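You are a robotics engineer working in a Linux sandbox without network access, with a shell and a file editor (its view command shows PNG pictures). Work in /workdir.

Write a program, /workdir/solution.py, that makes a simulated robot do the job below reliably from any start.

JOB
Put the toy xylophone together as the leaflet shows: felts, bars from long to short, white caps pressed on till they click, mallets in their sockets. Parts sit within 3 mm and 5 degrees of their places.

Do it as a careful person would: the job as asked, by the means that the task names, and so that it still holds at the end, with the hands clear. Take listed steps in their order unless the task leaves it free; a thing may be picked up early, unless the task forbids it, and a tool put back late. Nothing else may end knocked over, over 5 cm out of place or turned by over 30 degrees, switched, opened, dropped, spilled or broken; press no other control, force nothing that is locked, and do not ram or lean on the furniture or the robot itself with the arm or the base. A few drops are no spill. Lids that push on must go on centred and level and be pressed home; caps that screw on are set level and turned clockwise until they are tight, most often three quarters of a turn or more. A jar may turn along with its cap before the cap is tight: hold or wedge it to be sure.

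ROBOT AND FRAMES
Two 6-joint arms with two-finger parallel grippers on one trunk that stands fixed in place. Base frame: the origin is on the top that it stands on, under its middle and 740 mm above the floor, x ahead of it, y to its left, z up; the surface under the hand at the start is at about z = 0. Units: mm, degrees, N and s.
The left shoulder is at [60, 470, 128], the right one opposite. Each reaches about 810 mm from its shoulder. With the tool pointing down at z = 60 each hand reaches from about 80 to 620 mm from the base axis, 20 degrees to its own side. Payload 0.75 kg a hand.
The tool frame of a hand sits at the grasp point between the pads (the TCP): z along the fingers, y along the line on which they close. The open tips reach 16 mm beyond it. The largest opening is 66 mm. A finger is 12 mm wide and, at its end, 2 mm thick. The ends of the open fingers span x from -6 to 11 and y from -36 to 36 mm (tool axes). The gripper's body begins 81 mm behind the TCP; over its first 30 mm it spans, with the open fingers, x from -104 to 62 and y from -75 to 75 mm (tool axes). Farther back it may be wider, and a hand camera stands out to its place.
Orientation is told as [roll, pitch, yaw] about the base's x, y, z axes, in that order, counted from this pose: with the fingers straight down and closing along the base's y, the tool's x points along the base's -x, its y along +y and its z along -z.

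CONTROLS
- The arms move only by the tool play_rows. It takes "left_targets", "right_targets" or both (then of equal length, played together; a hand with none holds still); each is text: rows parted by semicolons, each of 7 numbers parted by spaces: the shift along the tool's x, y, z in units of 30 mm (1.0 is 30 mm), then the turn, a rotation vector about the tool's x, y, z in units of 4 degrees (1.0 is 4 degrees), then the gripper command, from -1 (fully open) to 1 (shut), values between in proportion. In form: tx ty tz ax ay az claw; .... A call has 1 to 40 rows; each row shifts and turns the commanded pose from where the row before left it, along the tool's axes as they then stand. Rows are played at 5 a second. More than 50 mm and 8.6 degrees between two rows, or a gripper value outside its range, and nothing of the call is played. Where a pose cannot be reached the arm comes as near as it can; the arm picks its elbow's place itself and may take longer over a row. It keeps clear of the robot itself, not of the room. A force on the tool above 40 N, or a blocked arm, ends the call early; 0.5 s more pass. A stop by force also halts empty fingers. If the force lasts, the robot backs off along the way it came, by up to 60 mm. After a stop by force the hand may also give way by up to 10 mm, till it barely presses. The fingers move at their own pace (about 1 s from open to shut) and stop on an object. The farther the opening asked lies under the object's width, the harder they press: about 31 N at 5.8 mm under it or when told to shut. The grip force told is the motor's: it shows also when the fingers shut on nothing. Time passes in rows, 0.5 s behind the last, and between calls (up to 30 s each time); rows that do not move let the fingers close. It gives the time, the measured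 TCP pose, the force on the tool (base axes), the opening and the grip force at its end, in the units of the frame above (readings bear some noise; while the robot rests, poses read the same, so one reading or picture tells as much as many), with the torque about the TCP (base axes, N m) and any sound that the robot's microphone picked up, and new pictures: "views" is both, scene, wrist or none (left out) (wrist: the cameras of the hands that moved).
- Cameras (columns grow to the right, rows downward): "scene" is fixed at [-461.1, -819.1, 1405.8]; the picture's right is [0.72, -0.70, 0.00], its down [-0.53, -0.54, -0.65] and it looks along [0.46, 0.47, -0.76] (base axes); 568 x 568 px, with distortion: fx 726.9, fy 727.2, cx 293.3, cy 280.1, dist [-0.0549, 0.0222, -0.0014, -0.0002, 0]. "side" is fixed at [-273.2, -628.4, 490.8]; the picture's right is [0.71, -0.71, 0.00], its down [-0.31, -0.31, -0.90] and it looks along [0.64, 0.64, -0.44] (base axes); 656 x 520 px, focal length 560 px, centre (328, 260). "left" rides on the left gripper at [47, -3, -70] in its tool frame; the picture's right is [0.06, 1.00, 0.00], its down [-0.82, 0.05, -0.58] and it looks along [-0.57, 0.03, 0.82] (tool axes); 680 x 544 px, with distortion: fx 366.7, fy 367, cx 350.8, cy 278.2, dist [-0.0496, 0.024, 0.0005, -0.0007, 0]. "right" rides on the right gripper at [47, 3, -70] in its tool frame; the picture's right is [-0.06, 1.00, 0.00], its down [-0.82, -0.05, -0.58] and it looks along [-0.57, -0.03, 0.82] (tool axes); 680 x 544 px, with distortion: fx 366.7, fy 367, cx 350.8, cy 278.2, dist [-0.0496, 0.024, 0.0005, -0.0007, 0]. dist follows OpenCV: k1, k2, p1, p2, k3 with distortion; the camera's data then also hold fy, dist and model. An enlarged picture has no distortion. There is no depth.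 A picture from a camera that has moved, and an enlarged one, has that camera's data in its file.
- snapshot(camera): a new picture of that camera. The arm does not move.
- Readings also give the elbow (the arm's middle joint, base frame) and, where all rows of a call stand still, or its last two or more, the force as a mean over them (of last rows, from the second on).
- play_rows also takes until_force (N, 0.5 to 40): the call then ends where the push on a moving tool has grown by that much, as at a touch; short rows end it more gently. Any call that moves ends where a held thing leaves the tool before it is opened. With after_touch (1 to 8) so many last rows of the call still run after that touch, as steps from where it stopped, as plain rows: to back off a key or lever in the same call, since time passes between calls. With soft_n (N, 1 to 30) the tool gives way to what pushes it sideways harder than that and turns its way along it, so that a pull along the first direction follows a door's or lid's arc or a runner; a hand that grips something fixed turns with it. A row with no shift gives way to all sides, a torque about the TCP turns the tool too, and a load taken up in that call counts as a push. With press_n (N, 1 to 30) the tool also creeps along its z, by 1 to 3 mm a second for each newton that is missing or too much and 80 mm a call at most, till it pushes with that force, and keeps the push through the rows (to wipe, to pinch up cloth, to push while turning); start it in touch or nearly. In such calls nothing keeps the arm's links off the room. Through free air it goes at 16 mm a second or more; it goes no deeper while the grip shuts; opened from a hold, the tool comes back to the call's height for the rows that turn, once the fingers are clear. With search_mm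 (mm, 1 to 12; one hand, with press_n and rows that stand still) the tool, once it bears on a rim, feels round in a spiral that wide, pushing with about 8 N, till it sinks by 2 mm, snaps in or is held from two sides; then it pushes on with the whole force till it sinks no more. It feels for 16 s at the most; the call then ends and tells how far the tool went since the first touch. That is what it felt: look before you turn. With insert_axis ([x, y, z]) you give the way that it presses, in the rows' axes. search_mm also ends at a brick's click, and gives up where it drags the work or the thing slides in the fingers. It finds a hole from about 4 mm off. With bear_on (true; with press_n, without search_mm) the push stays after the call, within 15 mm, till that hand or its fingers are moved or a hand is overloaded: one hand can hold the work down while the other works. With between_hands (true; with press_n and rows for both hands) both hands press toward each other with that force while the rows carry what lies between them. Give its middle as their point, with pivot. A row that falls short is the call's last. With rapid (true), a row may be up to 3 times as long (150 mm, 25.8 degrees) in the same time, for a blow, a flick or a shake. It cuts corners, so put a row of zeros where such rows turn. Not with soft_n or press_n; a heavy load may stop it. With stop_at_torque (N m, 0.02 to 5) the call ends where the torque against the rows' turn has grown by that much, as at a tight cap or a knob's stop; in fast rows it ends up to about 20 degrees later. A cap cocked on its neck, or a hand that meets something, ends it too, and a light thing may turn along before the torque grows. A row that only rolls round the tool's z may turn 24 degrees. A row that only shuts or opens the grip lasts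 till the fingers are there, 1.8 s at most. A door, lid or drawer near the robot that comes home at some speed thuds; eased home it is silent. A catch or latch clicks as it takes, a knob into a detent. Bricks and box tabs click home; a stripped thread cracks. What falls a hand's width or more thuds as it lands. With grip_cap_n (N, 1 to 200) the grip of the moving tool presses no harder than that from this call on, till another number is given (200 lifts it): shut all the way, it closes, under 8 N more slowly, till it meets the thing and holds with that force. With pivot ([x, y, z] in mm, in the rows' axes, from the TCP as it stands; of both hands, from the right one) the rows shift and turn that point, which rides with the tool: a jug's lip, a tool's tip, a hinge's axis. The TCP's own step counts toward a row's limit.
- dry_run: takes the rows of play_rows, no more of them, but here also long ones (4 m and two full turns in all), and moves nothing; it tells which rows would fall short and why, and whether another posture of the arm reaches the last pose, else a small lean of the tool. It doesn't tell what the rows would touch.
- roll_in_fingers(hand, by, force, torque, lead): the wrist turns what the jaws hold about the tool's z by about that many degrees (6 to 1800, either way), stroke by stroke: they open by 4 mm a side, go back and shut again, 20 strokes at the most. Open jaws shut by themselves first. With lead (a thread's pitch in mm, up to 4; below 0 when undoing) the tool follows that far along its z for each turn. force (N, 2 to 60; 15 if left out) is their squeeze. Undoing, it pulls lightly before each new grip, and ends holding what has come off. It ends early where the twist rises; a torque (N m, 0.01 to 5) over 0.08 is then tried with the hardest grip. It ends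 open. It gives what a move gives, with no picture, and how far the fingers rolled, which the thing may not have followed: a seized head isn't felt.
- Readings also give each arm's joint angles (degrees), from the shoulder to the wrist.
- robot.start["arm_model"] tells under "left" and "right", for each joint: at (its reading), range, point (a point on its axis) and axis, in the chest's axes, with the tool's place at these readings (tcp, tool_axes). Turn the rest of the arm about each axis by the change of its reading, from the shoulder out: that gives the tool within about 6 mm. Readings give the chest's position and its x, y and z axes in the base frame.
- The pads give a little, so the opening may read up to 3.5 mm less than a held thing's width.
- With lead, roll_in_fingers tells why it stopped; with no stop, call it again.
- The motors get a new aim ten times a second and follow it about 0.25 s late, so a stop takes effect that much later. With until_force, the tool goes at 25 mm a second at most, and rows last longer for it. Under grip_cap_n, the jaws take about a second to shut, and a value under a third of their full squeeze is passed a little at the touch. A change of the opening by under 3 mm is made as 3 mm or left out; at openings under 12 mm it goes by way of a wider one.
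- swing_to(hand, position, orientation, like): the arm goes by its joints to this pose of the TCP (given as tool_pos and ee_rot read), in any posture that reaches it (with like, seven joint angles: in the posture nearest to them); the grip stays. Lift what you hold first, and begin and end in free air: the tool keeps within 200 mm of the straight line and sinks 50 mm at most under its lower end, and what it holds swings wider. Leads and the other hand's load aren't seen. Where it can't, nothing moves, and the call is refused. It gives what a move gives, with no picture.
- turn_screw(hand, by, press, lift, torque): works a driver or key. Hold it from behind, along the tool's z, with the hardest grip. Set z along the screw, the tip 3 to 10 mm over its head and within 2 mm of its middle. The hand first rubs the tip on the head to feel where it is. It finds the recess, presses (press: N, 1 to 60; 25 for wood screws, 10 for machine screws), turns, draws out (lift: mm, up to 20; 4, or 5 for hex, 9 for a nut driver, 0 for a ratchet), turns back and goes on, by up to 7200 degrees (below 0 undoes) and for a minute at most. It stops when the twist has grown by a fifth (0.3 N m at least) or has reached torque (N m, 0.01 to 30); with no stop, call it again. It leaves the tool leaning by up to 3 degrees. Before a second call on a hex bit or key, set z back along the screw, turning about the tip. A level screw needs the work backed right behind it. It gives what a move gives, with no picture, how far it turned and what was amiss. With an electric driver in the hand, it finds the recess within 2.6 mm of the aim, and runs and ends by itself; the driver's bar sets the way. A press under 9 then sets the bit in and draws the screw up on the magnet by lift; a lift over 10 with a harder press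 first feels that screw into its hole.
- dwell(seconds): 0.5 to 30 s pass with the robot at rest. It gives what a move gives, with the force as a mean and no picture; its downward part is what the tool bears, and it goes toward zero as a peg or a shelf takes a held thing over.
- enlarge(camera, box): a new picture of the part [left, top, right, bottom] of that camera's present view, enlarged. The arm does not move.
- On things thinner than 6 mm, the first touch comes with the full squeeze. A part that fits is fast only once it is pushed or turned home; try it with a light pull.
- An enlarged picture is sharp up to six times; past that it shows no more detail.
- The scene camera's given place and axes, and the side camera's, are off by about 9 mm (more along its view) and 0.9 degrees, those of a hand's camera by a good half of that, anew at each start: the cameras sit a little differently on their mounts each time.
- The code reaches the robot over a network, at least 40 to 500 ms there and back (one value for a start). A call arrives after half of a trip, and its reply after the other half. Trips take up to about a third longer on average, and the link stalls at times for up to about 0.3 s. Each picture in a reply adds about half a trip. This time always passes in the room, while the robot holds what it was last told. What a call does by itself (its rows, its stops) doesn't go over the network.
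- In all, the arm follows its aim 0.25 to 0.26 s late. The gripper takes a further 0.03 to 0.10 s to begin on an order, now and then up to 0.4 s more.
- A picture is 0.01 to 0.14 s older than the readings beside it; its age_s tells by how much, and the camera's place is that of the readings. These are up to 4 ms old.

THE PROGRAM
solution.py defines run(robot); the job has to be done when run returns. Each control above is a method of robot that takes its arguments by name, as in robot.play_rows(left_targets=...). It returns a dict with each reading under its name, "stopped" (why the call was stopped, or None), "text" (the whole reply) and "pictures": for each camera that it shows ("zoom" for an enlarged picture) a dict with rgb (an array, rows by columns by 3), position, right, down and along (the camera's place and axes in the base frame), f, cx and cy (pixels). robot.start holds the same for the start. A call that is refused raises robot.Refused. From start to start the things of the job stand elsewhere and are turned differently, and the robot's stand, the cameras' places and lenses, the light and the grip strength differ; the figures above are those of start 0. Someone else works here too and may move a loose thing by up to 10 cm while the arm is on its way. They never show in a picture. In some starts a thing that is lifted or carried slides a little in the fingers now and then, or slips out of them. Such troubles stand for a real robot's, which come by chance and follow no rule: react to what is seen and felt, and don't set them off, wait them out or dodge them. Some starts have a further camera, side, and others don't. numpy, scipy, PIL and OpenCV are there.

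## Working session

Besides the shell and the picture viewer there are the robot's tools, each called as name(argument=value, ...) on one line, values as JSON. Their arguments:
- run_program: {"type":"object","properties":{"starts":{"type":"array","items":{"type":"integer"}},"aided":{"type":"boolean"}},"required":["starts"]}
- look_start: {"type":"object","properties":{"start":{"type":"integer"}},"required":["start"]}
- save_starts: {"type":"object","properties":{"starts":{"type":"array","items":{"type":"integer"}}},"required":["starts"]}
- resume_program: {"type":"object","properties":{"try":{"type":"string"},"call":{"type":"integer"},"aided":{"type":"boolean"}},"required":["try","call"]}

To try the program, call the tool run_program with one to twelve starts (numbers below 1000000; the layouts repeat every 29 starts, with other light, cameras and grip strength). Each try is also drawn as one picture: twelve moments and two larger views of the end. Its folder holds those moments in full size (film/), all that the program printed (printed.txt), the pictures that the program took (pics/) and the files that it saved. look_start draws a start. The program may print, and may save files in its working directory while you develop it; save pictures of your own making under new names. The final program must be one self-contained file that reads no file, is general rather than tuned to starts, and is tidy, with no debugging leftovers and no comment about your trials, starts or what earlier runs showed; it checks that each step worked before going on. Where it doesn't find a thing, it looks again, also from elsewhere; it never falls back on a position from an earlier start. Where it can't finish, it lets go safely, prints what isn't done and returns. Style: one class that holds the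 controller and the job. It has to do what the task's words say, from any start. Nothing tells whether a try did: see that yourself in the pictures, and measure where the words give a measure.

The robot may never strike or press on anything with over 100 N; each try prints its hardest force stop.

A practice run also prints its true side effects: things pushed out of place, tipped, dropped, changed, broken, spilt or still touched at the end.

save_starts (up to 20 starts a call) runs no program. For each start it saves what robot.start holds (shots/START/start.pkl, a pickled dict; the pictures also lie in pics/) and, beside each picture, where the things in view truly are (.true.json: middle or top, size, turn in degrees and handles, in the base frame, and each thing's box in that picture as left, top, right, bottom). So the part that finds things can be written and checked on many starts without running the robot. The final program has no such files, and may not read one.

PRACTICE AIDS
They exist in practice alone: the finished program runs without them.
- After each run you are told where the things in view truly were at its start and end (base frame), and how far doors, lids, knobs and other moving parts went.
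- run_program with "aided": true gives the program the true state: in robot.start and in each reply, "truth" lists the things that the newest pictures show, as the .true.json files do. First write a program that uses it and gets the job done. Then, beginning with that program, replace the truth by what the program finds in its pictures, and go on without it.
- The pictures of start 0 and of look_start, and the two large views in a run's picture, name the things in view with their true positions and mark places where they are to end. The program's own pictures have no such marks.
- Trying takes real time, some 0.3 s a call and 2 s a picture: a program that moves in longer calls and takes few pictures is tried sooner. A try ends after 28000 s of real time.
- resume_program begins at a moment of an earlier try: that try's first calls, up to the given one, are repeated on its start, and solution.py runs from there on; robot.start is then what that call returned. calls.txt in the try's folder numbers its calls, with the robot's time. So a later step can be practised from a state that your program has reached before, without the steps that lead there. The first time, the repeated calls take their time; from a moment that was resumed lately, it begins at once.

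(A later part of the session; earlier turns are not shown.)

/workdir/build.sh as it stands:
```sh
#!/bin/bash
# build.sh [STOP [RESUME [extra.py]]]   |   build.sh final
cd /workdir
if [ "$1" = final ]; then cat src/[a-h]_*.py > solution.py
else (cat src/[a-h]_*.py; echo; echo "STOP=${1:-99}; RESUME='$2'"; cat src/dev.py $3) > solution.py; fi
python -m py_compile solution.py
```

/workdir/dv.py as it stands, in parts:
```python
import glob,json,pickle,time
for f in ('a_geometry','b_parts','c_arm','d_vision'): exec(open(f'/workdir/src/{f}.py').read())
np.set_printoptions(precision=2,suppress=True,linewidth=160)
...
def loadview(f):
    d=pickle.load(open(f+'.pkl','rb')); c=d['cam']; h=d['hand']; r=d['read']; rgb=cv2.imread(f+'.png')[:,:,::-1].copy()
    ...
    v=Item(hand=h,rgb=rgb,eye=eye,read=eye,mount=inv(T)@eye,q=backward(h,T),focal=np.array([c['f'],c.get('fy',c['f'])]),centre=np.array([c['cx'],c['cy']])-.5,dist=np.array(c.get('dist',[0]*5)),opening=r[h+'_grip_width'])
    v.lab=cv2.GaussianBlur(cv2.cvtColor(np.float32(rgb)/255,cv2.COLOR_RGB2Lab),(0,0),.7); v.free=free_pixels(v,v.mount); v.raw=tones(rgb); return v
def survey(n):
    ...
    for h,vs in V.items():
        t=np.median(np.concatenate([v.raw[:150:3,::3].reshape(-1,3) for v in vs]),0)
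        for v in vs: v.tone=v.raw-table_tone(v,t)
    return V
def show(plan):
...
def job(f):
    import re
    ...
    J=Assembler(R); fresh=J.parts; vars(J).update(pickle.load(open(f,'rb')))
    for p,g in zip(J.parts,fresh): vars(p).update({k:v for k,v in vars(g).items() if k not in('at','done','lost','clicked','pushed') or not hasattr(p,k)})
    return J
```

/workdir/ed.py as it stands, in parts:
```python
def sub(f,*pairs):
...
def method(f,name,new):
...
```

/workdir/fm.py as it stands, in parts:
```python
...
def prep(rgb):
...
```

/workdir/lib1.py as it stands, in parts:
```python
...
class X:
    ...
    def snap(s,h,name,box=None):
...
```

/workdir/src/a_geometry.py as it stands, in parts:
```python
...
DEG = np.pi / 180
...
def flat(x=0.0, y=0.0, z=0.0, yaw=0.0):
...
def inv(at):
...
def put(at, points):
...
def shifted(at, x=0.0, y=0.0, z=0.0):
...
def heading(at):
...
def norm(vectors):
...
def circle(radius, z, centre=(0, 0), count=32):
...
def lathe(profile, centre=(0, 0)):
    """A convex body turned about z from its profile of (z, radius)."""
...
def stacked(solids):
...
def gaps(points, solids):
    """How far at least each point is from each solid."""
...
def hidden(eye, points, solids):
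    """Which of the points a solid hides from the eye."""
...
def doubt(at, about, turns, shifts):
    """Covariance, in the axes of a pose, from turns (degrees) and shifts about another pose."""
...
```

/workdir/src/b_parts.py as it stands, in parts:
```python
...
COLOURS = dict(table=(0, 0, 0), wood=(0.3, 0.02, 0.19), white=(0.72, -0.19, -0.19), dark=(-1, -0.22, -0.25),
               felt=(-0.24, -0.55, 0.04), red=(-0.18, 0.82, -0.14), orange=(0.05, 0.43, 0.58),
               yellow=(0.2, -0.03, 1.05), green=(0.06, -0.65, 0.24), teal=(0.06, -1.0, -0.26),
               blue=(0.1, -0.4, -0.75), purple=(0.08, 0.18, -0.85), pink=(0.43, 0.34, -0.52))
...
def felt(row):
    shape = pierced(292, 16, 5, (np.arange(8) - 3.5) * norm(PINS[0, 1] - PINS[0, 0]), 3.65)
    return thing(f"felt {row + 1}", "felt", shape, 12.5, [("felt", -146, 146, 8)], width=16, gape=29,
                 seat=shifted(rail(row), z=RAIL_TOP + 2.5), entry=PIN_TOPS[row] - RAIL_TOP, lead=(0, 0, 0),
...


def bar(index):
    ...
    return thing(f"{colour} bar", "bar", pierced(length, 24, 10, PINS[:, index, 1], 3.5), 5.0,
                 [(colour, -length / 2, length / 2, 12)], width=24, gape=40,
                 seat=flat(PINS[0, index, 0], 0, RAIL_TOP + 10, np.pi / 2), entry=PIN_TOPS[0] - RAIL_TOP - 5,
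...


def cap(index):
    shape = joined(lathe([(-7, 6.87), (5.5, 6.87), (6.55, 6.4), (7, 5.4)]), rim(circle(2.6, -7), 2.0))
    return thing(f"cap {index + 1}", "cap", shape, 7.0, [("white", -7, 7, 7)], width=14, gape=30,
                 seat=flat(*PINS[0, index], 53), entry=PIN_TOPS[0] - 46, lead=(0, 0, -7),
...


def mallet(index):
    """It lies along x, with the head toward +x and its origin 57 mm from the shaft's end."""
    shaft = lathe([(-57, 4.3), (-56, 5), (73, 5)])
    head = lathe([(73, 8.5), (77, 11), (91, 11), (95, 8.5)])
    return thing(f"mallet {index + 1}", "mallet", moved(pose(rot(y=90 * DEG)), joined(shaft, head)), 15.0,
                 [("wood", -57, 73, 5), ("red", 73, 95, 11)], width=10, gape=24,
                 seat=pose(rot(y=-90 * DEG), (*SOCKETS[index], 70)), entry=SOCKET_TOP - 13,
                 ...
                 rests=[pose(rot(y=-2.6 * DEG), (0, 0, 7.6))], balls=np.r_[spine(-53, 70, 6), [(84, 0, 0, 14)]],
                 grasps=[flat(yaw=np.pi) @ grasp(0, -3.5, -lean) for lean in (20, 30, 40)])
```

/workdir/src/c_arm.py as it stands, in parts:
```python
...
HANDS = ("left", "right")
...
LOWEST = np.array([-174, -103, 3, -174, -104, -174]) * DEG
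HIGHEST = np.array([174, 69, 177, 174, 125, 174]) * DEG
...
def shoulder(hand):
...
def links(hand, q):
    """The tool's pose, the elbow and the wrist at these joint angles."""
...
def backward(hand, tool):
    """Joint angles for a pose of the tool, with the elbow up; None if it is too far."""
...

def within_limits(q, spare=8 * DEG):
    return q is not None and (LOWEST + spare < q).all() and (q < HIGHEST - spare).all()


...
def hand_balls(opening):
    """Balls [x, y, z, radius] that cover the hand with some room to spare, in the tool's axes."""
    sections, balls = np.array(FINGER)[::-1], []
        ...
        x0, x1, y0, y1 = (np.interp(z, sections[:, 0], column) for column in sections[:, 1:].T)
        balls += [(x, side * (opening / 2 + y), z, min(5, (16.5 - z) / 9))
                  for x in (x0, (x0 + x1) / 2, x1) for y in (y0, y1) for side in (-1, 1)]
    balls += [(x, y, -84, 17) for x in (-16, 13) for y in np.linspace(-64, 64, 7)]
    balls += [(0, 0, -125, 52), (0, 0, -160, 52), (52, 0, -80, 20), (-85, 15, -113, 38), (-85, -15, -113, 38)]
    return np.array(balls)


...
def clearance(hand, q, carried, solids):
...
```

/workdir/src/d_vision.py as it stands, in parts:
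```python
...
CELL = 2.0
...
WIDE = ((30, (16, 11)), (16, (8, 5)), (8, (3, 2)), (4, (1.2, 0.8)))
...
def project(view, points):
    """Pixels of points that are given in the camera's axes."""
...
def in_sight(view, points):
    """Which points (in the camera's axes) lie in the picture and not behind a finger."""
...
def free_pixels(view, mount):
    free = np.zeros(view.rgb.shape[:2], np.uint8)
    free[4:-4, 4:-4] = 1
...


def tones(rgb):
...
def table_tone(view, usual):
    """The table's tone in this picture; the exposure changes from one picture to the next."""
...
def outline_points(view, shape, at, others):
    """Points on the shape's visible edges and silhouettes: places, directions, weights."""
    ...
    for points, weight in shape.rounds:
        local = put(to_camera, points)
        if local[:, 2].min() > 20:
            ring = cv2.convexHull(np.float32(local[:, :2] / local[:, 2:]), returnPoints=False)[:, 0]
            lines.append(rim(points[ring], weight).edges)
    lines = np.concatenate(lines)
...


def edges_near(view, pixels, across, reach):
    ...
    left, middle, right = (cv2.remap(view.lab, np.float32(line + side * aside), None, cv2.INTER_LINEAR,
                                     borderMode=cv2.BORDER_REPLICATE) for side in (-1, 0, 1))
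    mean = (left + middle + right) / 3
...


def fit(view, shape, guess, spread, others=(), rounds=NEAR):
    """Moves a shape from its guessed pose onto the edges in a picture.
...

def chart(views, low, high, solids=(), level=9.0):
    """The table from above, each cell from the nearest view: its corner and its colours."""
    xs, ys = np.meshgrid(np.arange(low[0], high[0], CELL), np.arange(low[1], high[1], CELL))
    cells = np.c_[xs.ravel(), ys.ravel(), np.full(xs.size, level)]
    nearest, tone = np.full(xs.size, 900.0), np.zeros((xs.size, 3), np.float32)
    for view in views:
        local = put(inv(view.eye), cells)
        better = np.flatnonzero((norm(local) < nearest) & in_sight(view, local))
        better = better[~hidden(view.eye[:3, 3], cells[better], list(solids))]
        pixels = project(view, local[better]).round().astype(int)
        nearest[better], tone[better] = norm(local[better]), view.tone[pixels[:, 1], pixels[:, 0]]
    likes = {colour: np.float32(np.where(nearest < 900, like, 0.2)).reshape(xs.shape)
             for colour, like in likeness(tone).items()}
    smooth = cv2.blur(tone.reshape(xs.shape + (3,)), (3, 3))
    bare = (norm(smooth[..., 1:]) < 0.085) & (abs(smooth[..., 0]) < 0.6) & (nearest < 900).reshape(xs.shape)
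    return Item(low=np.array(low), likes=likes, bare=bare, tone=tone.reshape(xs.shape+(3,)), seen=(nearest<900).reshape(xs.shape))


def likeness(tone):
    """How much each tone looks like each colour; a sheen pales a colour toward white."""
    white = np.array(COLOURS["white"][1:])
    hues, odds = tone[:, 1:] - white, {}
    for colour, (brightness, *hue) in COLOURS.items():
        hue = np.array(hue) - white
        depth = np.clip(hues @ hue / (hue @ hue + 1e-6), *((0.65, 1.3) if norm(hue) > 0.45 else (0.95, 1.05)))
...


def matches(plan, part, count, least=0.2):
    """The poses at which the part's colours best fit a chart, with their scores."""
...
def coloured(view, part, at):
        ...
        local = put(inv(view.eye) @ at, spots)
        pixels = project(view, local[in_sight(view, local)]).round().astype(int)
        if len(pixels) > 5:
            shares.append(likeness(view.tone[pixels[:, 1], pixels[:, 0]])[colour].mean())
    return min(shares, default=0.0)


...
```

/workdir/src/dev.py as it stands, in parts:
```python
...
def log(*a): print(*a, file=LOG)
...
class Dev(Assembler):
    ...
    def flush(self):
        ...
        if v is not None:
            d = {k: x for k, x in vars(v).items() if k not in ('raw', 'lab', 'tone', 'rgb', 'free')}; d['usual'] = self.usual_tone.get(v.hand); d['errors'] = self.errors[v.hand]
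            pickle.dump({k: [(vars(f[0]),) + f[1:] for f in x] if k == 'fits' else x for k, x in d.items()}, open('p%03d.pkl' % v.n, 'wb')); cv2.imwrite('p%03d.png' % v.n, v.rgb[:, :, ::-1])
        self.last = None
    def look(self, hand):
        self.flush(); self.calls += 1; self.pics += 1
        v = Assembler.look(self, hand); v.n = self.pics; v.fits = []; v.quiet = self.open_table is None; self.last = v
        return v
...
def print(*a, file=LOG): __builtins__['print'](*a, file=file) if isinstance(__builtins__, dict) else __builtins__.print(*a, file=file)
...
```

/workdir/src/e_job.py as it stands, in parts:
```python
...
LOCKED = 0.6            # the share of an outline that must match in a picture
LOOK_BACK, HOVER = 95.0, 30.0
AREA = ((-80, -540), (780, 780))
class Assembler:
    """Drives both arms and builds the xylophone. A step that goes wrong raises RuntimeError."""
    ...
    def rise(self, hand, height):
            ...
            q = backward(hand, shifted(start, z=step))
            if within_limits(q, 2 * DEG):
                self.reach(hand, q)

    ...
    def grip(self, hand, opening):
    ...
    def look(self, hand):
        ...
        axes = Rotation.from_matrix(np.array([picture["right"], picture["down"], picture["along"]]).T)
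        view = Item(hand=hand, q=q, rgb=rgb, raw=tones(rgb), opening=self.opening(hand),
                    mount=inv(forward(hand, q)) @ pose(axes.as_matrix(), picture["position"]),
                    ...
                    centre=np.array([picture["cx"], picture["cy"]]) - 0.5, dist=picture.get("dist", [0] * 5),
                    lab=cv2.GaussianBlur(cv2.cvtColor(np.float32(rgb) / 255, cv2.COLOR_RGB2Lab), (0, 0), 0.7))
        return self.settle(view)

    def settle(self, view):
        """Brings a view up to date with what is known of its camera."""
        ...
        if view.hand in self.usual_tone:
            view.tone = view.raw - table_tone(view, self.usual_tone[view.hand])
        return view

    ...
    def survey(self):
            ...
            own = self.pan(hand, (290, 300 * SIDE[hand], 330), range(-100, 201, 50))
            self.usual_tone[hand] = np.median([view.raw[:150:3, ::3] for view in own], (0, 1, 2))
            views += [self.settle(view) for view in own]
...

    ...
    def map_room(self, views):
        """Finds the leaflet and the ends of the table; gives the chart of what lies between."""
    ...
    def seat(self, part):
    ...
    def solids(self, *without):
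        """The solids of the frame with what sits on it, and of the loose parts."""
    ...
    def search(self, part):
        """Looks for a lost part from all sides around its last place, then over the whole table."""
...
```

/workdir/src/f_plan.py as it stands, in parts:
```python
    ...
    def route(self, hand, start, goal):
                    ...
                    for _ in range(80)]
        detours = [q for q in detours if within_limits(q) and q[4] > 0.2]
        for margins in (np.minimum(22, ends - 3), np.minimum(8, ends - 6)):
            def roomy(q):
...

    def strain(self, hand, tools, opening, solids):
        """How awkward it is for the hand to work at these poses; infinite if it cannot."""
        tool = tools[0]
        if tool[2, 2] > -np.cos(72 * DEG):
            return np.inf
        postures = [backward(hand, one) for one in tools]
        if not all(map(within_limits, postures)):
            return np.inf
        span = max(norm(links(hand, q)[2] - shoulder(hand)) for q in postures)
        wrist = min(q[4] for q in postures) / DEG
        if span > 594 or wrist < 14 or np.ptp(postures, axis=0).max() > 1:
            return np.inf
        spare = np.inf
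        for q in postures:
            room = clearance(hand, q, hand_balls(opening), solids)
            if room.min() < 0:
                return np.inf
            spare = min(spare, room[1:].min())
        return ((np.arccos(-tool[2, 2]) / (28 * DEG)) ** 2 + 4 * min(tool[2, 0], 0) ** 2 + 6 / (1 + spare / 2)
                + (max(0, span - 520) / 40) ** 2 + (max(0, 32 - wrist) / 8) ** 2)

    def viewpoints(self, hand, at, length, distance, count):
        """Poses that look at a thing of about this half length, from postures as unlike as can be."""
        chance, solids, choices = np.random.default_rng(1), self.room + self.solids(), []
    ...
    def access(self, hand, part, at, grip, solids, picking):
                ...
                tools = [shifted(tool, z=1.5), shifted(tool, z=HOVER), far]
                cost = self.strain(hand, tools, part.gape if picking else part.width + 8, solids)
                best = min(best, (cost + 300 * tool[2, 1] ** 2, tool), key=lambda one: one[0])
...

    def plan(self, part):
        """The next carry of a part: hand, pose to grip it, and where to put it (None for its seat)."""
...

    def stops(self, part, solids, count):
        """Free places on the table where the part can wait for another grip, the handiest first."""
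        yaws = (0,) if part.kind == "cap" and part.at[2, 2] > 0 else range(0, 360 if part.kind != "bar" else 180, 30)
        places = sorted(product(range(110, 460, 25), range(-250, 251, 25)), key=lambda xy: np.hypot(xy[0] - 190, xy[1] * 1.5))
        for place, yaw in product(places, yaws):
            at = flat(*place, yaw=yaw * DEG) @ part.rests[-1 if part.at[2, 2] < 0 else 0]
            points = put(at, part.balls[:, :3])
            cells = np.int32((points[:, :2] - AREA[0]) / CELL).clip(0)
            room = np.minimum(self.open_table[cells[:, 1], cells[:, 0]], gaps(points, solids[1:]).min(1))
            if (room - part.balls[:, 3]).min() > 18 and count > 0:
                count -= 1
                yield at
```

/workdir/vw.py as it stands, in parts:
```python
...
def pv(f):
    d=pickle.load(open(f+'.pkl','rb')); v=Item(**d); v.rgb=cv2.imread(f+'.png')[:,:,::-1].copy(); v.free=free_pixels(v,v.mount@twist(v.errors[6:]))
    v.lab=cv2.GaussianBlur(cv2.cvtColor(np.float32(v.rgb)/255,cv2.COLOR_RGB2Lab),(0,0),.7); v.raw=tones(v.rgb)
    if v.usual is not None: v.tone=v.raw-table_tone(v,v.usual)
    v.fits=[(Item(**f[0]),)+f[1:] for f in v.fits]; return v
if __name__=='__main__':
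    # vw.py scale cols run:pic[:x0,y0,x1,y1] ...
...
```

```bash
cd /workdir && dmesg 2>/dev/null | grep -i -E "oom|killed" | tail -n 3; cat >> vw.py <<'E'
def resurvey(run):
    J=job(f'runs/{run}/s00.pkl'); V=[]
    first=int(__import__('re').search(r'fit (\d+)',open(f'runs/{run}/log.txt').read())[1])
    for n in range(1,first):
        v=pv(f'runs/{run}/p%03d'%n); V.append(J.settle(v))
    return J,V
E
python - <<'E'
s=open('/workdir/vw.py').read(); i=s.index("if __name__"); j=s.index("def resurvey")
open('/workdir/vw.py','w').write(s[:i]+s[j:]+s[i:j])
E
cat > t19.py <<'E'
from vw import *
import resource
rss=lambda: resource.getrusage(resource.RUSAGE_SELF).ru_maxrss//1024
print('base',rss()); J,V=resurvey(sys.argv[1]); print('views',len(V),rss())
J.map_room(V[:14]); print('map',rss()); plan=chart(V,*AREA,J.room[1:-3]); print('chart',rss())
im=np.ascontiguousarray(show(plan)); M=matches(plan,J.parts[10],14,0.15); print(rss())
for m in M:
    p=np.int32((m.at[:2,3]-plan.low)/CELL); cv2.circle(im,tuple(map(int,p)),9,(0,0,255),1); print(m.at[:2,3],round(float(m.score),2),end='; ')
im=im.transpose(1,0,2)[::-1,::-1]; cv2.imwrite('v/m.png',cv2.resize(im,None,fx=1.8,fy=1.8))
E
python t19.py 024_start14
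```

```text
base 91
views 28 519
map 774Traceback (most recent call last):
  File "/workdir/t19.py", line 5, in <module>
    J.map_room(V[:14]); print('map',rss()); plan=chart(V,*AREA,J.room[1:-3]); print('chart',rss())
                                                          ^^^^
NameError: name 'AREA' is not defined
```

View /workdir/v/m.png

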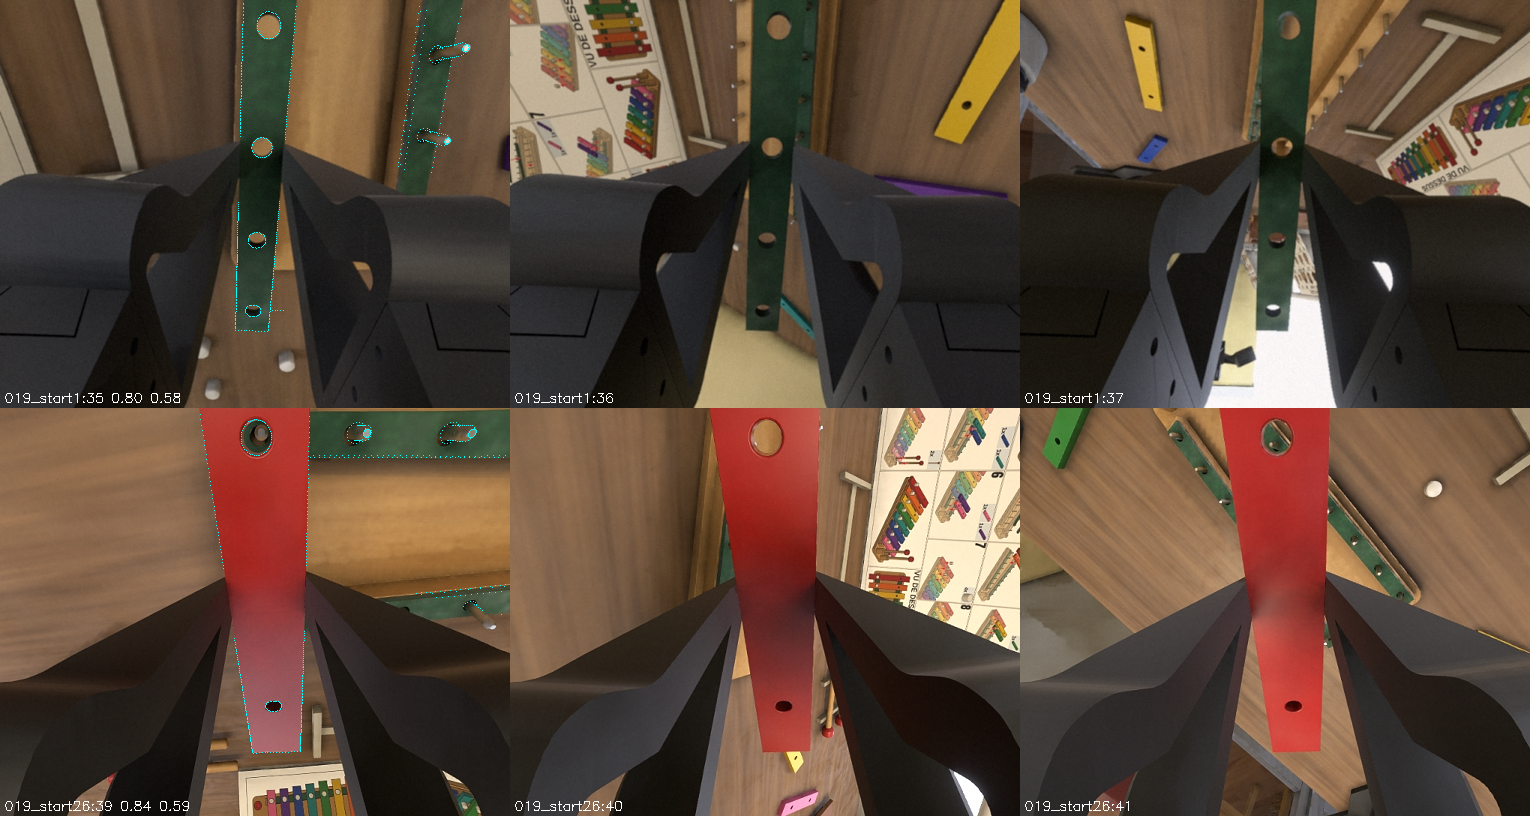

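```bash
cd /workdir && sed -i "s/^for f in ('a_geometry','b_parts','c_arm','d_vision'): exec(open(f'\/workdir\/src\/{f}.py').read())/exec(''.join(open(f).read() for f in sorted(glob.glob('\/workdir\/src\/[a-g]_*.py'))))/; /^    exec(open('\/workdir\/src\/e_job.py')/d" dv.py && python t19.py 024_start14
```

```text
base 94
views 28 520
map 774
chart 774
774
[174. 296.] 0.94; [258. 318.] 0.92; [424. 340.] 0.91; [458. 324.] 0.88; [392. 384.] 0.84; [368.  72.] 0.81; [498. 300.] 0.79; [ 438. -254.] 0.54; [430.  86.] 0.53; [ 438. -276.] 0.5; [ 440. -304.] 0.48; [436.  52.] 0.47; [430. 106.] 0.45; [ 444. -324.] 0.42; 
```

View /workdir/v/m.png

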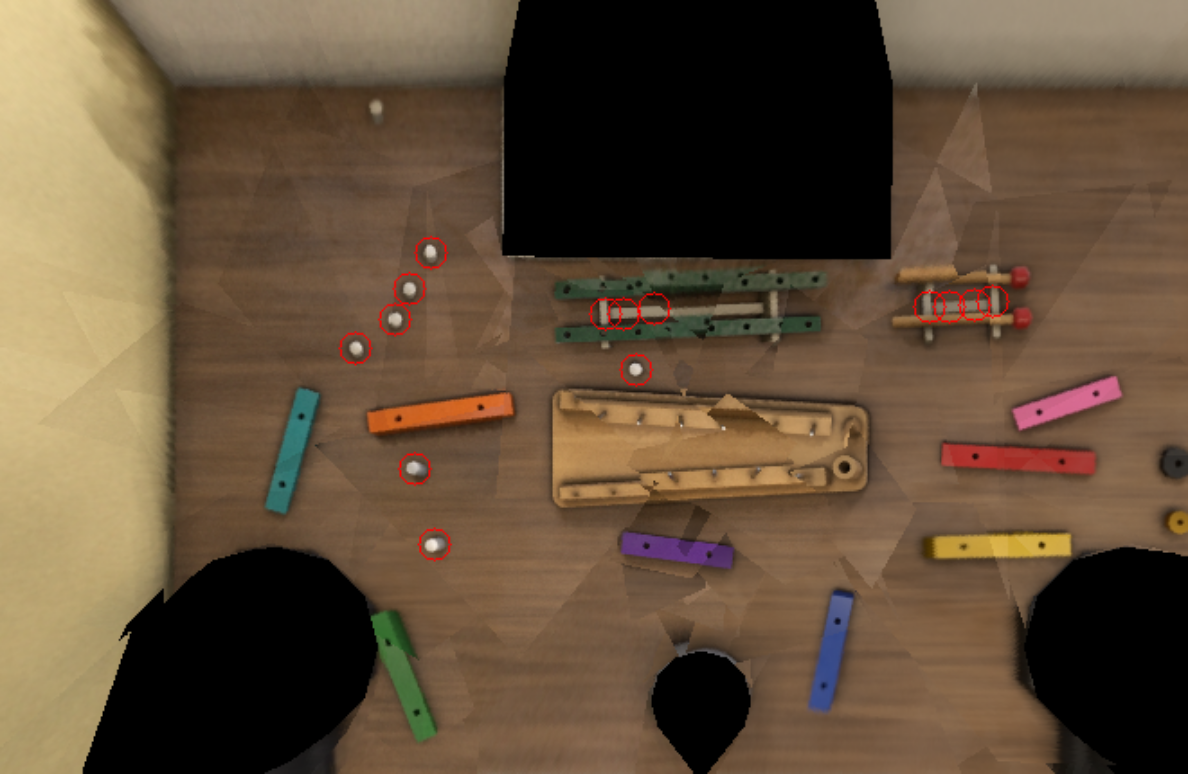

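```bash
cd /workdir && sed -i "s/'clicked','pushed')/'clicked','pushed','failed')/" dv.py && cat > t20.py <<'E'
from dv import *
import sys
def why(J,hand,tools,opening,solids):
    if tools[0][2,2]>-np.cos(72*DEG): return 'lean'
    Q=[backward(hand,t) for t in tools]
    if any(q is None for q in Q): return 'far'
    if not all(map(within_limits,Q)): return 'limit'
    if max(norm(links(hand,q)[2]-shoulder(hand)) for q in Q)>594: return 'span'
    if min(q[4] for q in Q)<14*DEG: return 'wrist'
    if np.ptp(Q,axis=0).max()>1: return 'ptp'
    for k,q in enumerate(Q):
        r=clearance(hand,q,hand_balls(opening),solids)
        if r.min()<0: return 'hit%d(%d) %.0f'%(r.argmin(),k,r.min())
    return 'ok %.1f'%J.strain(hand,tools,opening,solids)
J=job(sys.argv[1]); p=J.parts[int(sys.argv[2])]; solids=J.room+J.solids(p); print(p.name,p.at[:3,3],heading(p.at)/DEG,len(J.room),len(solids))
for picking,at in ((True,p.at),(False,J.seat(p))):
  for h in HANDS:
    out=[]
    for g in p.grasps:
        W=[]
        for t in p.turns:
            T=at@t@g
            if abs(T[2,1])<.14: W.append(why(J,h,[shifted(T,z=1.5),shifted(T,z=HOVER),T@flat(z=-LOOK_BACK) if picking else shifted(T,z=p.entry+HOVER+20)],p.gape if picking else p.width+8,solids))
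        hits=sorted([w for w in W if w[:3]=='hit'],key=lambda w:-float(w.split()[1])); ok=sorted(w for w in W if w[:2]=='ok')
        out.append(','.join(ok[:1] or (hits[:2]+sorted(set(w for w in W if w[:3]!='hit')))))
    print(picking,h,' | '.join(out))
E
python t20.py runs/024_start2/t0168.pkl 2; python t20.py runs/024_start14/t0830.pkl 16; sed -n '/PART 18 /,/in recover/p' runs/024_start26/log.txt | grep -v -E "^      (xy|Fz|lag)" | cut -c1-150 | tail -n 24
```

```text
red bar [ 276. -334.    5.] 59.99999999999999 9 51
True left far | far | far | far | far | far | far | far | far
True right ok 4.8 | ok 2.7 | ok 1.4 | ok 0.6 | ok 0.4 | ok 0.5 | ok 1.2 | hit48(0) -7,hit4(0) -18 | hit48(0) -14,hit4(0) -25
False left ok 4.7 | ok 2.9 | ok 1.6 | ok 0.8 | ok 0.5 | ok 0.6 | ok 1.1 | ok 1.9 | ok 3.4
False right far | far | far | far | far | far | far | far | far
cap 7 [368.  74.   7.] 0.0 9 51
True left lean | hit38(0) -3,hit38(0) -7,far,wrist | hit38(0) -5,hit38(0) -5,far,span | hit38(0) -5,hit39(0) -5,far,limit,span | hit38(0) -7,hit38(0) -7,limit | hit38(0) -0,hit38(0) -5,far,limit,span | hit38(0) -7,hit38(0) -7,far,span | hit38(0) -6,hit37(0) -7,far,wrist | lean
True right lean | hit40(0) -7,hit39(0) -7,far,wrist | hit39(0) -5,hit40(0) -6,far | hit38(0) -6,hit38(0) -6,far,span | far | hit39(0) -5,hit39(0) -7,far,limit,span | hit39(0) -8,hit40(0) -10,far,limit | hit40(0) -4,hit41(0) -8,far,limit | lean
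False left lean | ok 6.5 | ok 3.5 | ok 3.5 | far | ok 3.0 | ok 2.6 | ok 11.8 | lean
False right lean | ok 6.2 | ok 3.5 | ok 1.8 | ok 1.1 | ok 1.5 | ok 2.6 | ok 4.2 | lean
PART 18 mallet 1 call 976 t 1219.0 18:37:27
  plan mallet 1 right cost 16.6 lean 40 at [ 518. -216.   15.] stop None
   fit 108 part  3 share 0.82 n 292 d [0.  0.3 1.8] [ 2.3 -3.6  1.4] sd [0.4  0.33 0.08 0.69 0.06 0.65]
   982 play_rows claw 0.27 w 24.1 F [-6.9, -1.1, 0.2] [ 519.  -286.2   96.6]
   fit 109 part  3 share 0.85 n 363 d [ 0.  -0.1 -0. ] [-1.8 -0.2 -0. ] sd [0.4  0.34 0.06 1.47 0.03 0.3 ]
   glide right [ 514.4 -224.6   27.6] entry 0 end -0.1 miss [-0.8  0.3] ang [ 0.15 -0.07 -0.04] q [  13.4   34.5   88.3   48.8   59.3 -104.7]
      z  [20.7 14.4  8.8  5.3  3.5  1.4 -0.1]
   992 play_rows claw 1.00 w 8.7 F [-2.7, -1.4, 3.3] [ 513.5 -224.3   26. ]
TROUBLE mallet 1 call 994 pic 109 it cannot be brought to its place in this grip
mallet 1: it cannot be brought to its place in this grip
  recover True 8.7 [ 513.4 -225.1   95.9]
   fit 110 part  3 share 0.00 n 0 d [0. 0. 0.] [0. 0. 0.] sd [0.7  1.5  0.7  1.32 1.2  1.23]
   fit 110 part  4 share 0.00 n 0 d [0. 0. 0.] [0. 0. 0.] sd [1.5  6.   1.5  5.29 1.21 4.93]
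   fit 110 part  4 share 0.00 n 0 d [0. 0. 0.] [0. 0. 0.] sd [1.5  6.   1.5  5.59 1.21 4.58]
   fit 110 part  4 share 0.00 n 0 d [0. 0. 0.] [0. 0. 0.] sd [1.5  6.   1.5  4.96 1.21 5.27]
   fit 110 part  4 share 0.00 n 0 d [0. 0. 0.] [0. 0. 0.] sd [1.5  6.   1.5  5.86 1.21 4.23]
   fit 110 part  4 share 0.00 n 0 d [0. 0. 0.] [0. 0. 0.] sd [1.5  6.   1.5  4.55 1.21 5.62]
TROUBLE in recover call 1001 pic 110 it cannot be made out in the fingers
```

```bash
cd /workdir && python vw.py 0.6 2 024_start26:109 024_start26:110 && cp v/m.png v/a.png && python - <<'E'
from vw import *
J=job('runs/024_start2/t0168.pkl'); im=cv2.cvtColor(np.uint8(np.clip(J.open_table*6,0,255)),cv2.COLOR_GRAY2BGR).transpose(1,0,2)[::-1,::-1]
a=cv2.imread('v/a.png'); im=cv2.resize(im,(int(660*a.shape[0]/430),a.shape[0])); cv2.imwrite('v/m.png',np.hstack([a,im]))
p=J.parts[2]; S=list(J.stops(p,J.room+J.solids(p),400)); print(len(S),[(s[0,3],s[1,3],round(heading(s)/DEG)) for s in S[:12]])
v=pv('runs/024_start26/p110'); sh,at,oth,*_=v.fits[0]; print(put(inv(v.eye)@at,np.array([(-57,0,0),(0,0,0),(95,0,0.)])), len(outline_points(v,sh,at,[])[0]), len(outline_points(v,sh,at,oth)[0]), at[:3,3])
E
```

```text
6 [(np.float64(110.0), np.float64(-100.0), 0), (np.float64(110.0), np.float64(150.0), 30), (np.float64(160.0), np.float64(225.0), 90), (np.float64(160.0), np.float64(-250.0), 60), (np.float64(235.0), np.float64(-250.0), 0), (np.float64(235.0), np.float64(-250.0), 120)]
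[[  4.41  10.74 145.12]
 [  1.91  -4.11  90.15]
 [ -2.26 -28.86  -1.48]] 0 0 [159.57  49.71  46.69]
```

View /workdir/v/m.png

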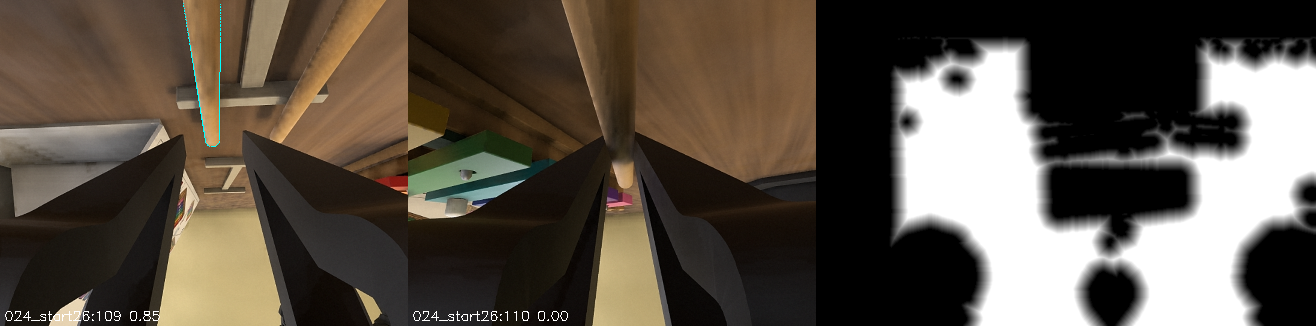

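```bash
cd /workdir && grep -n "def hidden" -A22 src/a_geometry.py && grep -n "def gaps" -A12 src/a_geometry.py && grep -n -E "\.raw|\.tone|\.lab|\.gape|gape=" src/*.py dv.py vw.py | cut -c1-60 | tr '\n' ';' | cut -c1-1500
```

```text
145:def hidden(eye, points, solids):
146-    """Which of the points a solid hides from the eye."""
147-    if not solids or not len(points):
148-        return np.zeros(len(points), bool)
149-    faces, firsts = stacked(solids)
150-    slope = (points - eye) @ faces[:, :3].T
151-    cut = -(0.15 + faces[:, 3] + faces[:, :3] @ eye) / np.where(abs(slope) < 1e-9, 1e-9, slope)
152-    enter = np.maximum.reduceat(np.where(slope < 0, cut, 0), firsts, axis=1)
153-    leave = np.minimum.reduceat(np.where(slope >= 0, cut, 1), firsts, axis=1)
154-    return (np.maximum(enter, 0) < np.minimum(leave, 1)).any(1)
155-
156-
157-def doubt(at, about, turns, shifts):
158-    """Covariance, in the axes of a pose, from turns (degrees) and shifts about another pose."""
159-    link = inv(at) @ about
160-    turn, lever = link[:3, :3], np.cross(link[:3, 3], link[:3, :3].T).T
161-    spread = np.block([[turn, np.zeros((3, 3))], [lever, turn]]) * np.r_[np.ones(3) * turns * DEG,
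162-                                                                        np.ones(3) * shifts]
163-    return spread @ spread.T
139:def gaps(points, solids):
140-    """How far at least each point is from each solid."""
141-    faces, firsts = stacked(solids)
142-    return np.maximum.reduceat(points @ faces[:, :3].T + faces[:, 3], firsts, axis=1)
143-
144-
145-def hidden(eye, points, solids):
146-    """Which of the points a solid hides from the eye."""
147-    if not solids or not len(points):
148-        return np.zeros(len(points), bool)
149-    faces, firsts = stacked(solids)
150-    slope = (points - eye) @ faces[:, :3].T
151-    cut = -(0.15 + faces[:, 3] + faces[:, :3] @ eye) / np.where(abs(slope) < 1e-9, 1e-9, slope)
src/b_parts.py:82:    return thing(f"felt {row + 1}", "felt";src/b_parts.py:92:                 [(colour, -length / 2, le;src/b_parts.py:101:    return thing(f"cap {index + 1}", "cap;src/b_parts.py:113:                 [("wood", -57, 73, 5), (;src/d_vision.py:44:    tone = view.raw[view.free][::7];src/d_vision.py:76:    left, middle, right = (cv2.remap(view;src/d_vision.py:128:        nearest[better], tone[better] = ;src/d_vision.py:188:            shares.append(likeness(view.;src/e_job.py:153:            view.tone = view.raw - table_to;src/e_job.py:171:            self.usual_tone[hand] = np.medi;src/f_plan.py:73:                cost = self.strain(hand, to;src/g_steps.py:78:            self.grip(hand, part.gape);dv.py:11:    v.lab=cv2.GaussianBlur(cv2.cvtColor(np.float32(;dv.py:15:        t=np.median(np.concatenate([v.raw[:150:3,::;dv.py:16:        for v in vs: v.tone=v.raw-table_tone(v,t);dv.py:19:    t=plan.tone+np.float32([4.55,.25,.28]); g=t[...;vw.py:5:    v.lab=cv2.GaussianBlur(cv2.cvtColor(np.float32(v;vw.py:6:    if v.usual is not None: v.tone=v.raw-table_tone(;
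```

```bash
cd /workdir && cat > m2.py <<'E'
from ed import *
sub('a_', '''    faces, firsts = stacked(solids)
    slope =''', '''    if len(points) > 8000:
        return np.concatenate([hidden(eye, some, solids) for some in np.array_split(points, len(points) // 4000)])
    faces, firsts = stacked(solids)
    slope =''')
sub('b_', ', gape=29,', ',', ' width=24, gape=40,', ' width=24,', ' width=14, gape=30,', ' width=14,', ' width=10, gape=24,', ' width=10,',
    'for lean in (20, 30, 40)])', 'for lean in (12, 20, 28)])', 'lathe([(-57, 4.3), (-56, 5), (73, 5)])', 'lathe([(-57, 4.3), (-56, 5), (40, 5), (73, 5)])')
sub('c_', 'min(5, (16.5 - z) / 9))', 'min(2, (16.5 - z) / 12))', '(x, y, -84, 17)', '(x, y, -84, 15)',
    '[(0, 0, -125, 52), (0, 0, -160, 52), (52, 0, -80, 20), (-85, 15, -113, 38), (-85, -15, -113, 38)]',
    '[(0, 0, -125, 50), (0, 0, -160, 50), (52, 0, -80, 19), (-85, 15, -113, 36), (-85, -15, -113, 36)]',
    'cover the hand with some room to spare, in', 'cover the hand, in',
    '''def within_limits(q, spare=8 * DEG):
    return q is not None and (LOWEST + spare < q).all() and (q < HIGHEST - spare).all()
''', '''def leeway(q):
    """How many degrees a posture keeps from the nearest joint limit."""
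    return -1.0 if q is None else min((q - LOWEST).min(), (HIGHEST - q).min()) / DEG
''')
method('d_', 'tones', '''def tones(colours):
    red, green, blue = np.log(np.float32(colours) + 8).T
    return np.c_[(red + green + blue) / 3, red - green, green - blue]


def tones_at(view, points):
    """The tones, against the table's, of points that are given in the camera's axes."""
    columns, rows = project(view, points).round().astype(int).T
    return tones(view.soft[rows, columns]) - view.table
''')
sub('d_', 'tone = view.raw[view.free][::7]', 'tone = tones(view.soft[view.free][::7])',
'''        local = put(to_camera, points)
        if local[:, 2].min() > 20:
            ring = cv2.convexHull(np.float32(local[:, :2] / local[:, 2:]), returnPoints=False)[:, 0]
''', '''        points = points[put(to_camera, points)[:, 2] > 20]
        if len(points) > 2:
            local = put(to_camera, points)
            ring = cv2.convexHull(np.float32(local[:, :2] / local[:, 2:]), returnPoints=False)[:, 0]
''', '''borderMode=cv2.BORDER_REPLICATE) for side in (-1, 0, 1))''', '''borderMode=cv2.BORDER_REPLICATE) / np.float32(64) for side in (-1, 0, 1))''',
'np.zeros(view.rgb.shape[:2], np.uint8)', 'np.zeros(view.soft.shape[:2], np.uint8)',
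'''        pixels = project(view, local[in_sight(view, local)]).round().astype(int)
        if len(pixels) > 5:
            shares.append(likeness(view.tone[pixels[:, 1], pixels[:, 0]])[colour].mean())
''', '''        local = local[in_sight(view, local)]
        if len(local) > 5:
            shares.append(likeness(tones_at(view, local))[colour].mean())
''', '''    white = np.array(COLOURS["white"][1:])''', '''    white = np.float32(COLOURS["white"][1:])''', 'hue = np.array(hue) - white', 'hue = np.float32(hue) - white')
method('d_', 'chart', '''def chart(views, low, high, solids=(), level=9.0):
    """The table from above, each cell from the nearest view: its colours, and where it is bare."""
    xs, ys = np.meshgrid(np.arange(low[0], high[0], CELL), np.arange(low[1], high[1], CELL))
    cells = np.c_[xs.ravel(), ys.ravel(), np.full(xs.size, level)]
    nearest, tone = np.full(xs.size, 900.0), np.zeros((xs.size, 3), np.float32)
    for view in views:
        local = put(inv(view.eye), cells)
        better = np.flatnonzero((norm(local) < nearest) & in_sight(view, local))
        better = better[~hidden(view.eye[:3, 3], cells[better], list(solids))]
        nearest[better], tone[better] = norm(local[better]), tones_at(view, local[better])
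    seen, smooth = nearest < 900, cv2.blur(tone.reshape(xs.shape + (3,)), (3, 3))
    bare = (norm(smooth[..., 1:]) < 0.085) & (abs(smooth[..., 0]) < 0.7) & seen.reshape(xs.shape)
    shade, weight = (cv2.GaussianBlur(np.float32(layer), (0, 0), 10) for layer in (smooth[..., 0] * bare, bare))
    tone[:, 0] -= (shade / (weight + 0.03)).ravel()
    likes = {colour: np.float32(np.where(seen, like, 0.2)).reshape(xs.shape) for colour, like in likeness(tone).items()}
    return Item(low=np.array(low), likes=likes, bare=bare, tone=tone.reshape(xs.shape+(3,)), seen=seen.reshape(xs.shape))
''')
sub('e_', 'view = Item(hand=hand, q=q, rgb=rgb, raw=tones(rgb), opening', 'lab = cv2.cvtColor(np.float32(rgb) / 255, cv2.COLOR_RGB2Lab)\n        view = Item(hand=hand, q=q, opening',
    'lab=cv2.GaussianBlur(cv2.cvtColor(np.float32(rgb) / 255, cv2.COLOR_RGB2Lab), (0, 0), 0.7))', 'soft=cv2.GaussianBlur(rgb, (0, 0), 0.8), lab=np.int16(cv2.GaussianBlur(lab, (0, 0), 0.7) * 64))',
    'view.tone = view.raw - table_tone(view', 'view.table = table_tone(view',
    'np.median([view.raw[:150:3, ::3] for view in own], (0, 1, 2))', 'np.median([tones(view.soft[:150:3, ::3].reshape(-1, 3)) for view in own], (0, 1))',
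    'if within_limits(q, 2 * DEG):', 'if leeway(q) > 2:')
sub('f_', 'if within_limits(q) and q[4] > 0.2]', 'if leeway(q) > 8 and q[4] > 0.2]', '(np.minimum(22, ends - 3), np.minimum(8, ends - 6))', '(np.minimum(24, ends - 3), np.minimum(10, ends - 6))',
    'part.gape if picking else part.width + 8', 'part.width + (GAPE if picking else 8)')
sub('g_', 'self.grip(hand, part.gape)', 'self.grip(hand, part.width + GAPE)')
sub('e_', 'LOOK_BACK, HOVER = 95.0, 30.0', 'LOOK_BACK, HOVER, GAPE = 95.0, 30.0, 12.0')
method('f_', 'strain', '''    def strain(self, hand, tools, opening, solids):
        """How awkward it is for the hand to work at these poses; infinite if it cannot."""
        tool = tools[0]
        if tool[2, 2] > -np.cos(72 * DEG):
            return np.inf
        postures = [backward(hand, one) for one in tools]
        play = min(map(leeway, postures))
        if play < 4:
            return np.inf
        span = max(norm(links(hand, q)[2] - shoulder(hand)) for q in postures)
        wrist = min(q[4] for q in postures) / DEG
        if span > 598 or wrist < 10 or np.ptp(postures, axis=0).max() > 1:
            return np.inf
        spare = np.inf
        for q in postures:
            room = clearance(hand, q, hand_balls(opening), solids)
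            if room.min() < 0:
                return np.inf
            spare = min(spare, room[1:].min())
        excess = np.array([np.arccos(-tool[2, 2]) / (28 * DEG), -2 * tool[2, 0], (span - 520) / 40,
                           (span - 582) / 6, (32 - wrist) / 8, (14 - play) / 3.5])
        return (excess.clip(0) ** 2).sum() + 18 / (1 + spare)
''')
method('f_', 'stops', '''    def stops(self, part, solids, count):
        """Free places on the table where the part can wait for another grip, the handiest first."""
        chance, rest = np.random.default_rng(len(part.failed)), part.rests[-1 if part.at[2, 2] < 0 else 0]
        xs, ys, yaws = chance.uniform((50, -330, -np.pi), (480, 330, np.pi), (30000, 3)).T
        points = np.c_[xs, ys][:, None] + np.c_[np.cos(yaws), np.sin(yaws)][:, None] * part.balls[:, :1]
        cells = np.int32((points - AREA[0]) / CELL).clip(0)
        room = (self.open_table[cells[..., 1], cells[..., 0]] - part.balls[:, 3]).min(1)
        order = np.argsort(np.hypot(xs - 170, 1.5 * ys) + 8 * (24 - room).clip(0) + chance.exponential(250, len(xs)))
        for index in order[room[order] > 8]:
            at = flat(xs[index], ys[index], yaw=yaws[index]) @ rest
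            if (gaps(put(at, part.balls[:, :3]), solids[1:]).min(1) - part.balls[:, 3]).min() > 10:
                count -= 1
                yield at
            if not count:
                return
''')
sub('dev', "('raw', 'lab', 'tone', 'rgb', 'free')", "('soft', 'lab', 'rgb', 'free')", "        v = Assembler.look(self, hand); v.n", "        snap = self.robot.snapshot; got = []\n        class Tap:\n            def snapshot(_, **k): got.append(snap(**k)); return got[0]\n        robot, self.robot = self.robot, Tap()\n        try: v = Assembler.look(self, hand)\n        finally: self.robot = robot\n        v.rgb = np.asarray(got[0]['pictures'][hand]['rgb']); v.n", "v.rgb[:, :, ::-1])\n", "v.rgb[:, :, ::-1]); del v.rgb\n")
s=open('dv.py').read()
s=s.replace("v.lab=cv2.GaussianBlur(cv2.cvtColor(np.float32(rgb)/255,cv2.COLOR_RGB2Lab),(0,0),.7); v.free=free_pixels(v,v.mount); v.raw=tones(rgb); return v","prep(v); v.free=free_pixels(v,v.mount); return v")
s=s.replace("v.raw[:150:3,::3].reshape(-1,3)","tones(v.soft[:150:3,::3].reshape(-1,3))").replace("v.tone=v.raw-table_tone(v,t)","v.table=table_tone(v,t)")
s+="def prep(v): v.soft=cv2.GaussianBlur(v.rgb,(0,0),.8); v.lab=np.int16(cv2.GaussianBlur(cv2.cvtColor(np.float32(v.rgb)/255,cv2.COLOR_RGB2Lab),(0,0),.7)*64)\n"; open('dv.py','w').write(s)
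s=open('vw.py').read()
s=s.replace(".copy(); v.free=",".copy(); prep(v); v.free=").replace("    v.lab=cv2.GaussianBlur(cv2.cvtColor(np.float32(v.rgb)/255,cv2.COLOR_RGB2Lab),(0,0),.7); v.raw=tones(v.rgb)\n","").replace("v.tone=v.raw-table_tone(v,v.usual)","v.table=table_tone(v,v.usual)"); open('vw.py','w').write(s)
E
python m2.py && ./build.sh && sed -i 's/if not all(map(within_limits,Q))/if min(map(leeway,Q))<4/; s/p.gape if/p.width+GAPE if/; s/>594/>598/; s/<14\*DEG/<10*DEG/' t20.py && cat > t21.py <<'E'
from vw import *
import resource
for run in sys.argv[1:]:
    J,V=resurvey(run); plan=chart(V,*AREA,J.room[1:-3]); p=J.parts[10]; others=J.solids(*J.parts[10:18]); out=[]
    for m in matches(plan,p,13,0.12):
        near=sorted(V,key=lambda v:-len(outline_points(v,p.shape,m.at,others)[0]))[:3]
        sh=[fit(v,p.shape,m.at,doubt(m.at,m.at,1,(5,5,1)),others,WIDE[1:]).share for v in near]
        out.append('(%d,%d) %.2f/%.2f'%(*m.at[:2,3],m.score,np.mean(sh)))
    print(run,resource.getrusage(resource.RUSAGE_SELF).ru_maxrss//1024,' '.join(out[5:]))
E
python t21.py 018_start0 019_start1 019_start8 024_start{2,3,11,12,14,26}
```

```text
018_start0 313 (374,390) 0.87/0.78 (564,294) 0.85/0.69 (558,340) 0.81/0.78 (526,-288) 0.63/0.27 (482,-100) 0.60/0.20 (528,-336) 0.60/0.20 (526,-316) 0.59/0.10 (484,-72) 0.58/0.24
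019_start1 414 (458,346) 0.90/0.79 (422,416) 0.86/0.77 (384,308) 0.83/0.79 (490,-62) 0.66/0.22 (496,-206) 0.62/0.33 (494,-254) 0.61/0.34 (-80,18) 0.61/0.24 (324,-534) 0.60/0.59
019_start8 421 (402,394) 0.85/0.81 (364,426) 0.85/0.85 (358,342) 0.84/0.85 (456,-490) 0.70/0.33 (478,150) 0.62/0.18 (478,104) 0.61/0.18 (480,188) 0.61/0.19 (476,78) 0.61/0.29
024_start2 425 (300,440) 0.89/0.85 (440,348) 0.84/0.81 (466,260) 0.82/0.72 (430,-286) 0.72/0.40 (430,-248) 0.61/0.16 (418,-4) 0.55/0.15 (434,-216) 0.52/0.25 (418,-28) 0.51/0.16
024_start3 428 (374,420) 0.84/0.79 (232,224) 0.83/0.80 (82,282) 0.81/0.70 (486,-256) 0.62/0.28 (448,154) 0.61/0.35 (492,-208) 0.59/0.29 (450,86) 0.56/0.21 (448,112) 0.53/0.16
024_start11 434 (350,446) 0.87/0.75 (666,412) 0.86/0.60 (280,420) 0.86/0.72 (462,-248) 0.69/0.21 (462,-18) 0.65/0.23 (466,-224) 0.63/0.14 (468,-204) 0.60/0.24 (466,4) 0.60/0.27
024_start12 434 (422,382) 0.84/0.82 (462,292) 0.82/0.76 (484,404) 0.79/0.67 (482,-212) 0.70/0.28 (474,-44) 0.66/0.19 (484,-262) 0.64/0.36 (310,-540) 0.63/0.62 (482,-232) 0.63/0.33
024_start14 436 (368,72) 0.82/0.83 (498,300) 0.82/0.79 (440,-254) 0.70/0.35 (440,-298) 0.62/0.18 (432,106) 0.61/0.26 (658,362) 0.61/0.45 (432,84) 0.59/0.23 (442,-324) 0.57/0.44
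024_start26 445 (476,524) 0.87/0.78 (406,484) 0.85/0.82 (398,-38) 0.83/0.80 (490,-222) 0.62/0.31 (492,-270) 0.62/0.39 (-80,182) 0.62/0.11 (-78,24) 0.53/0.27 (490,-250) 0.53/0.26
```

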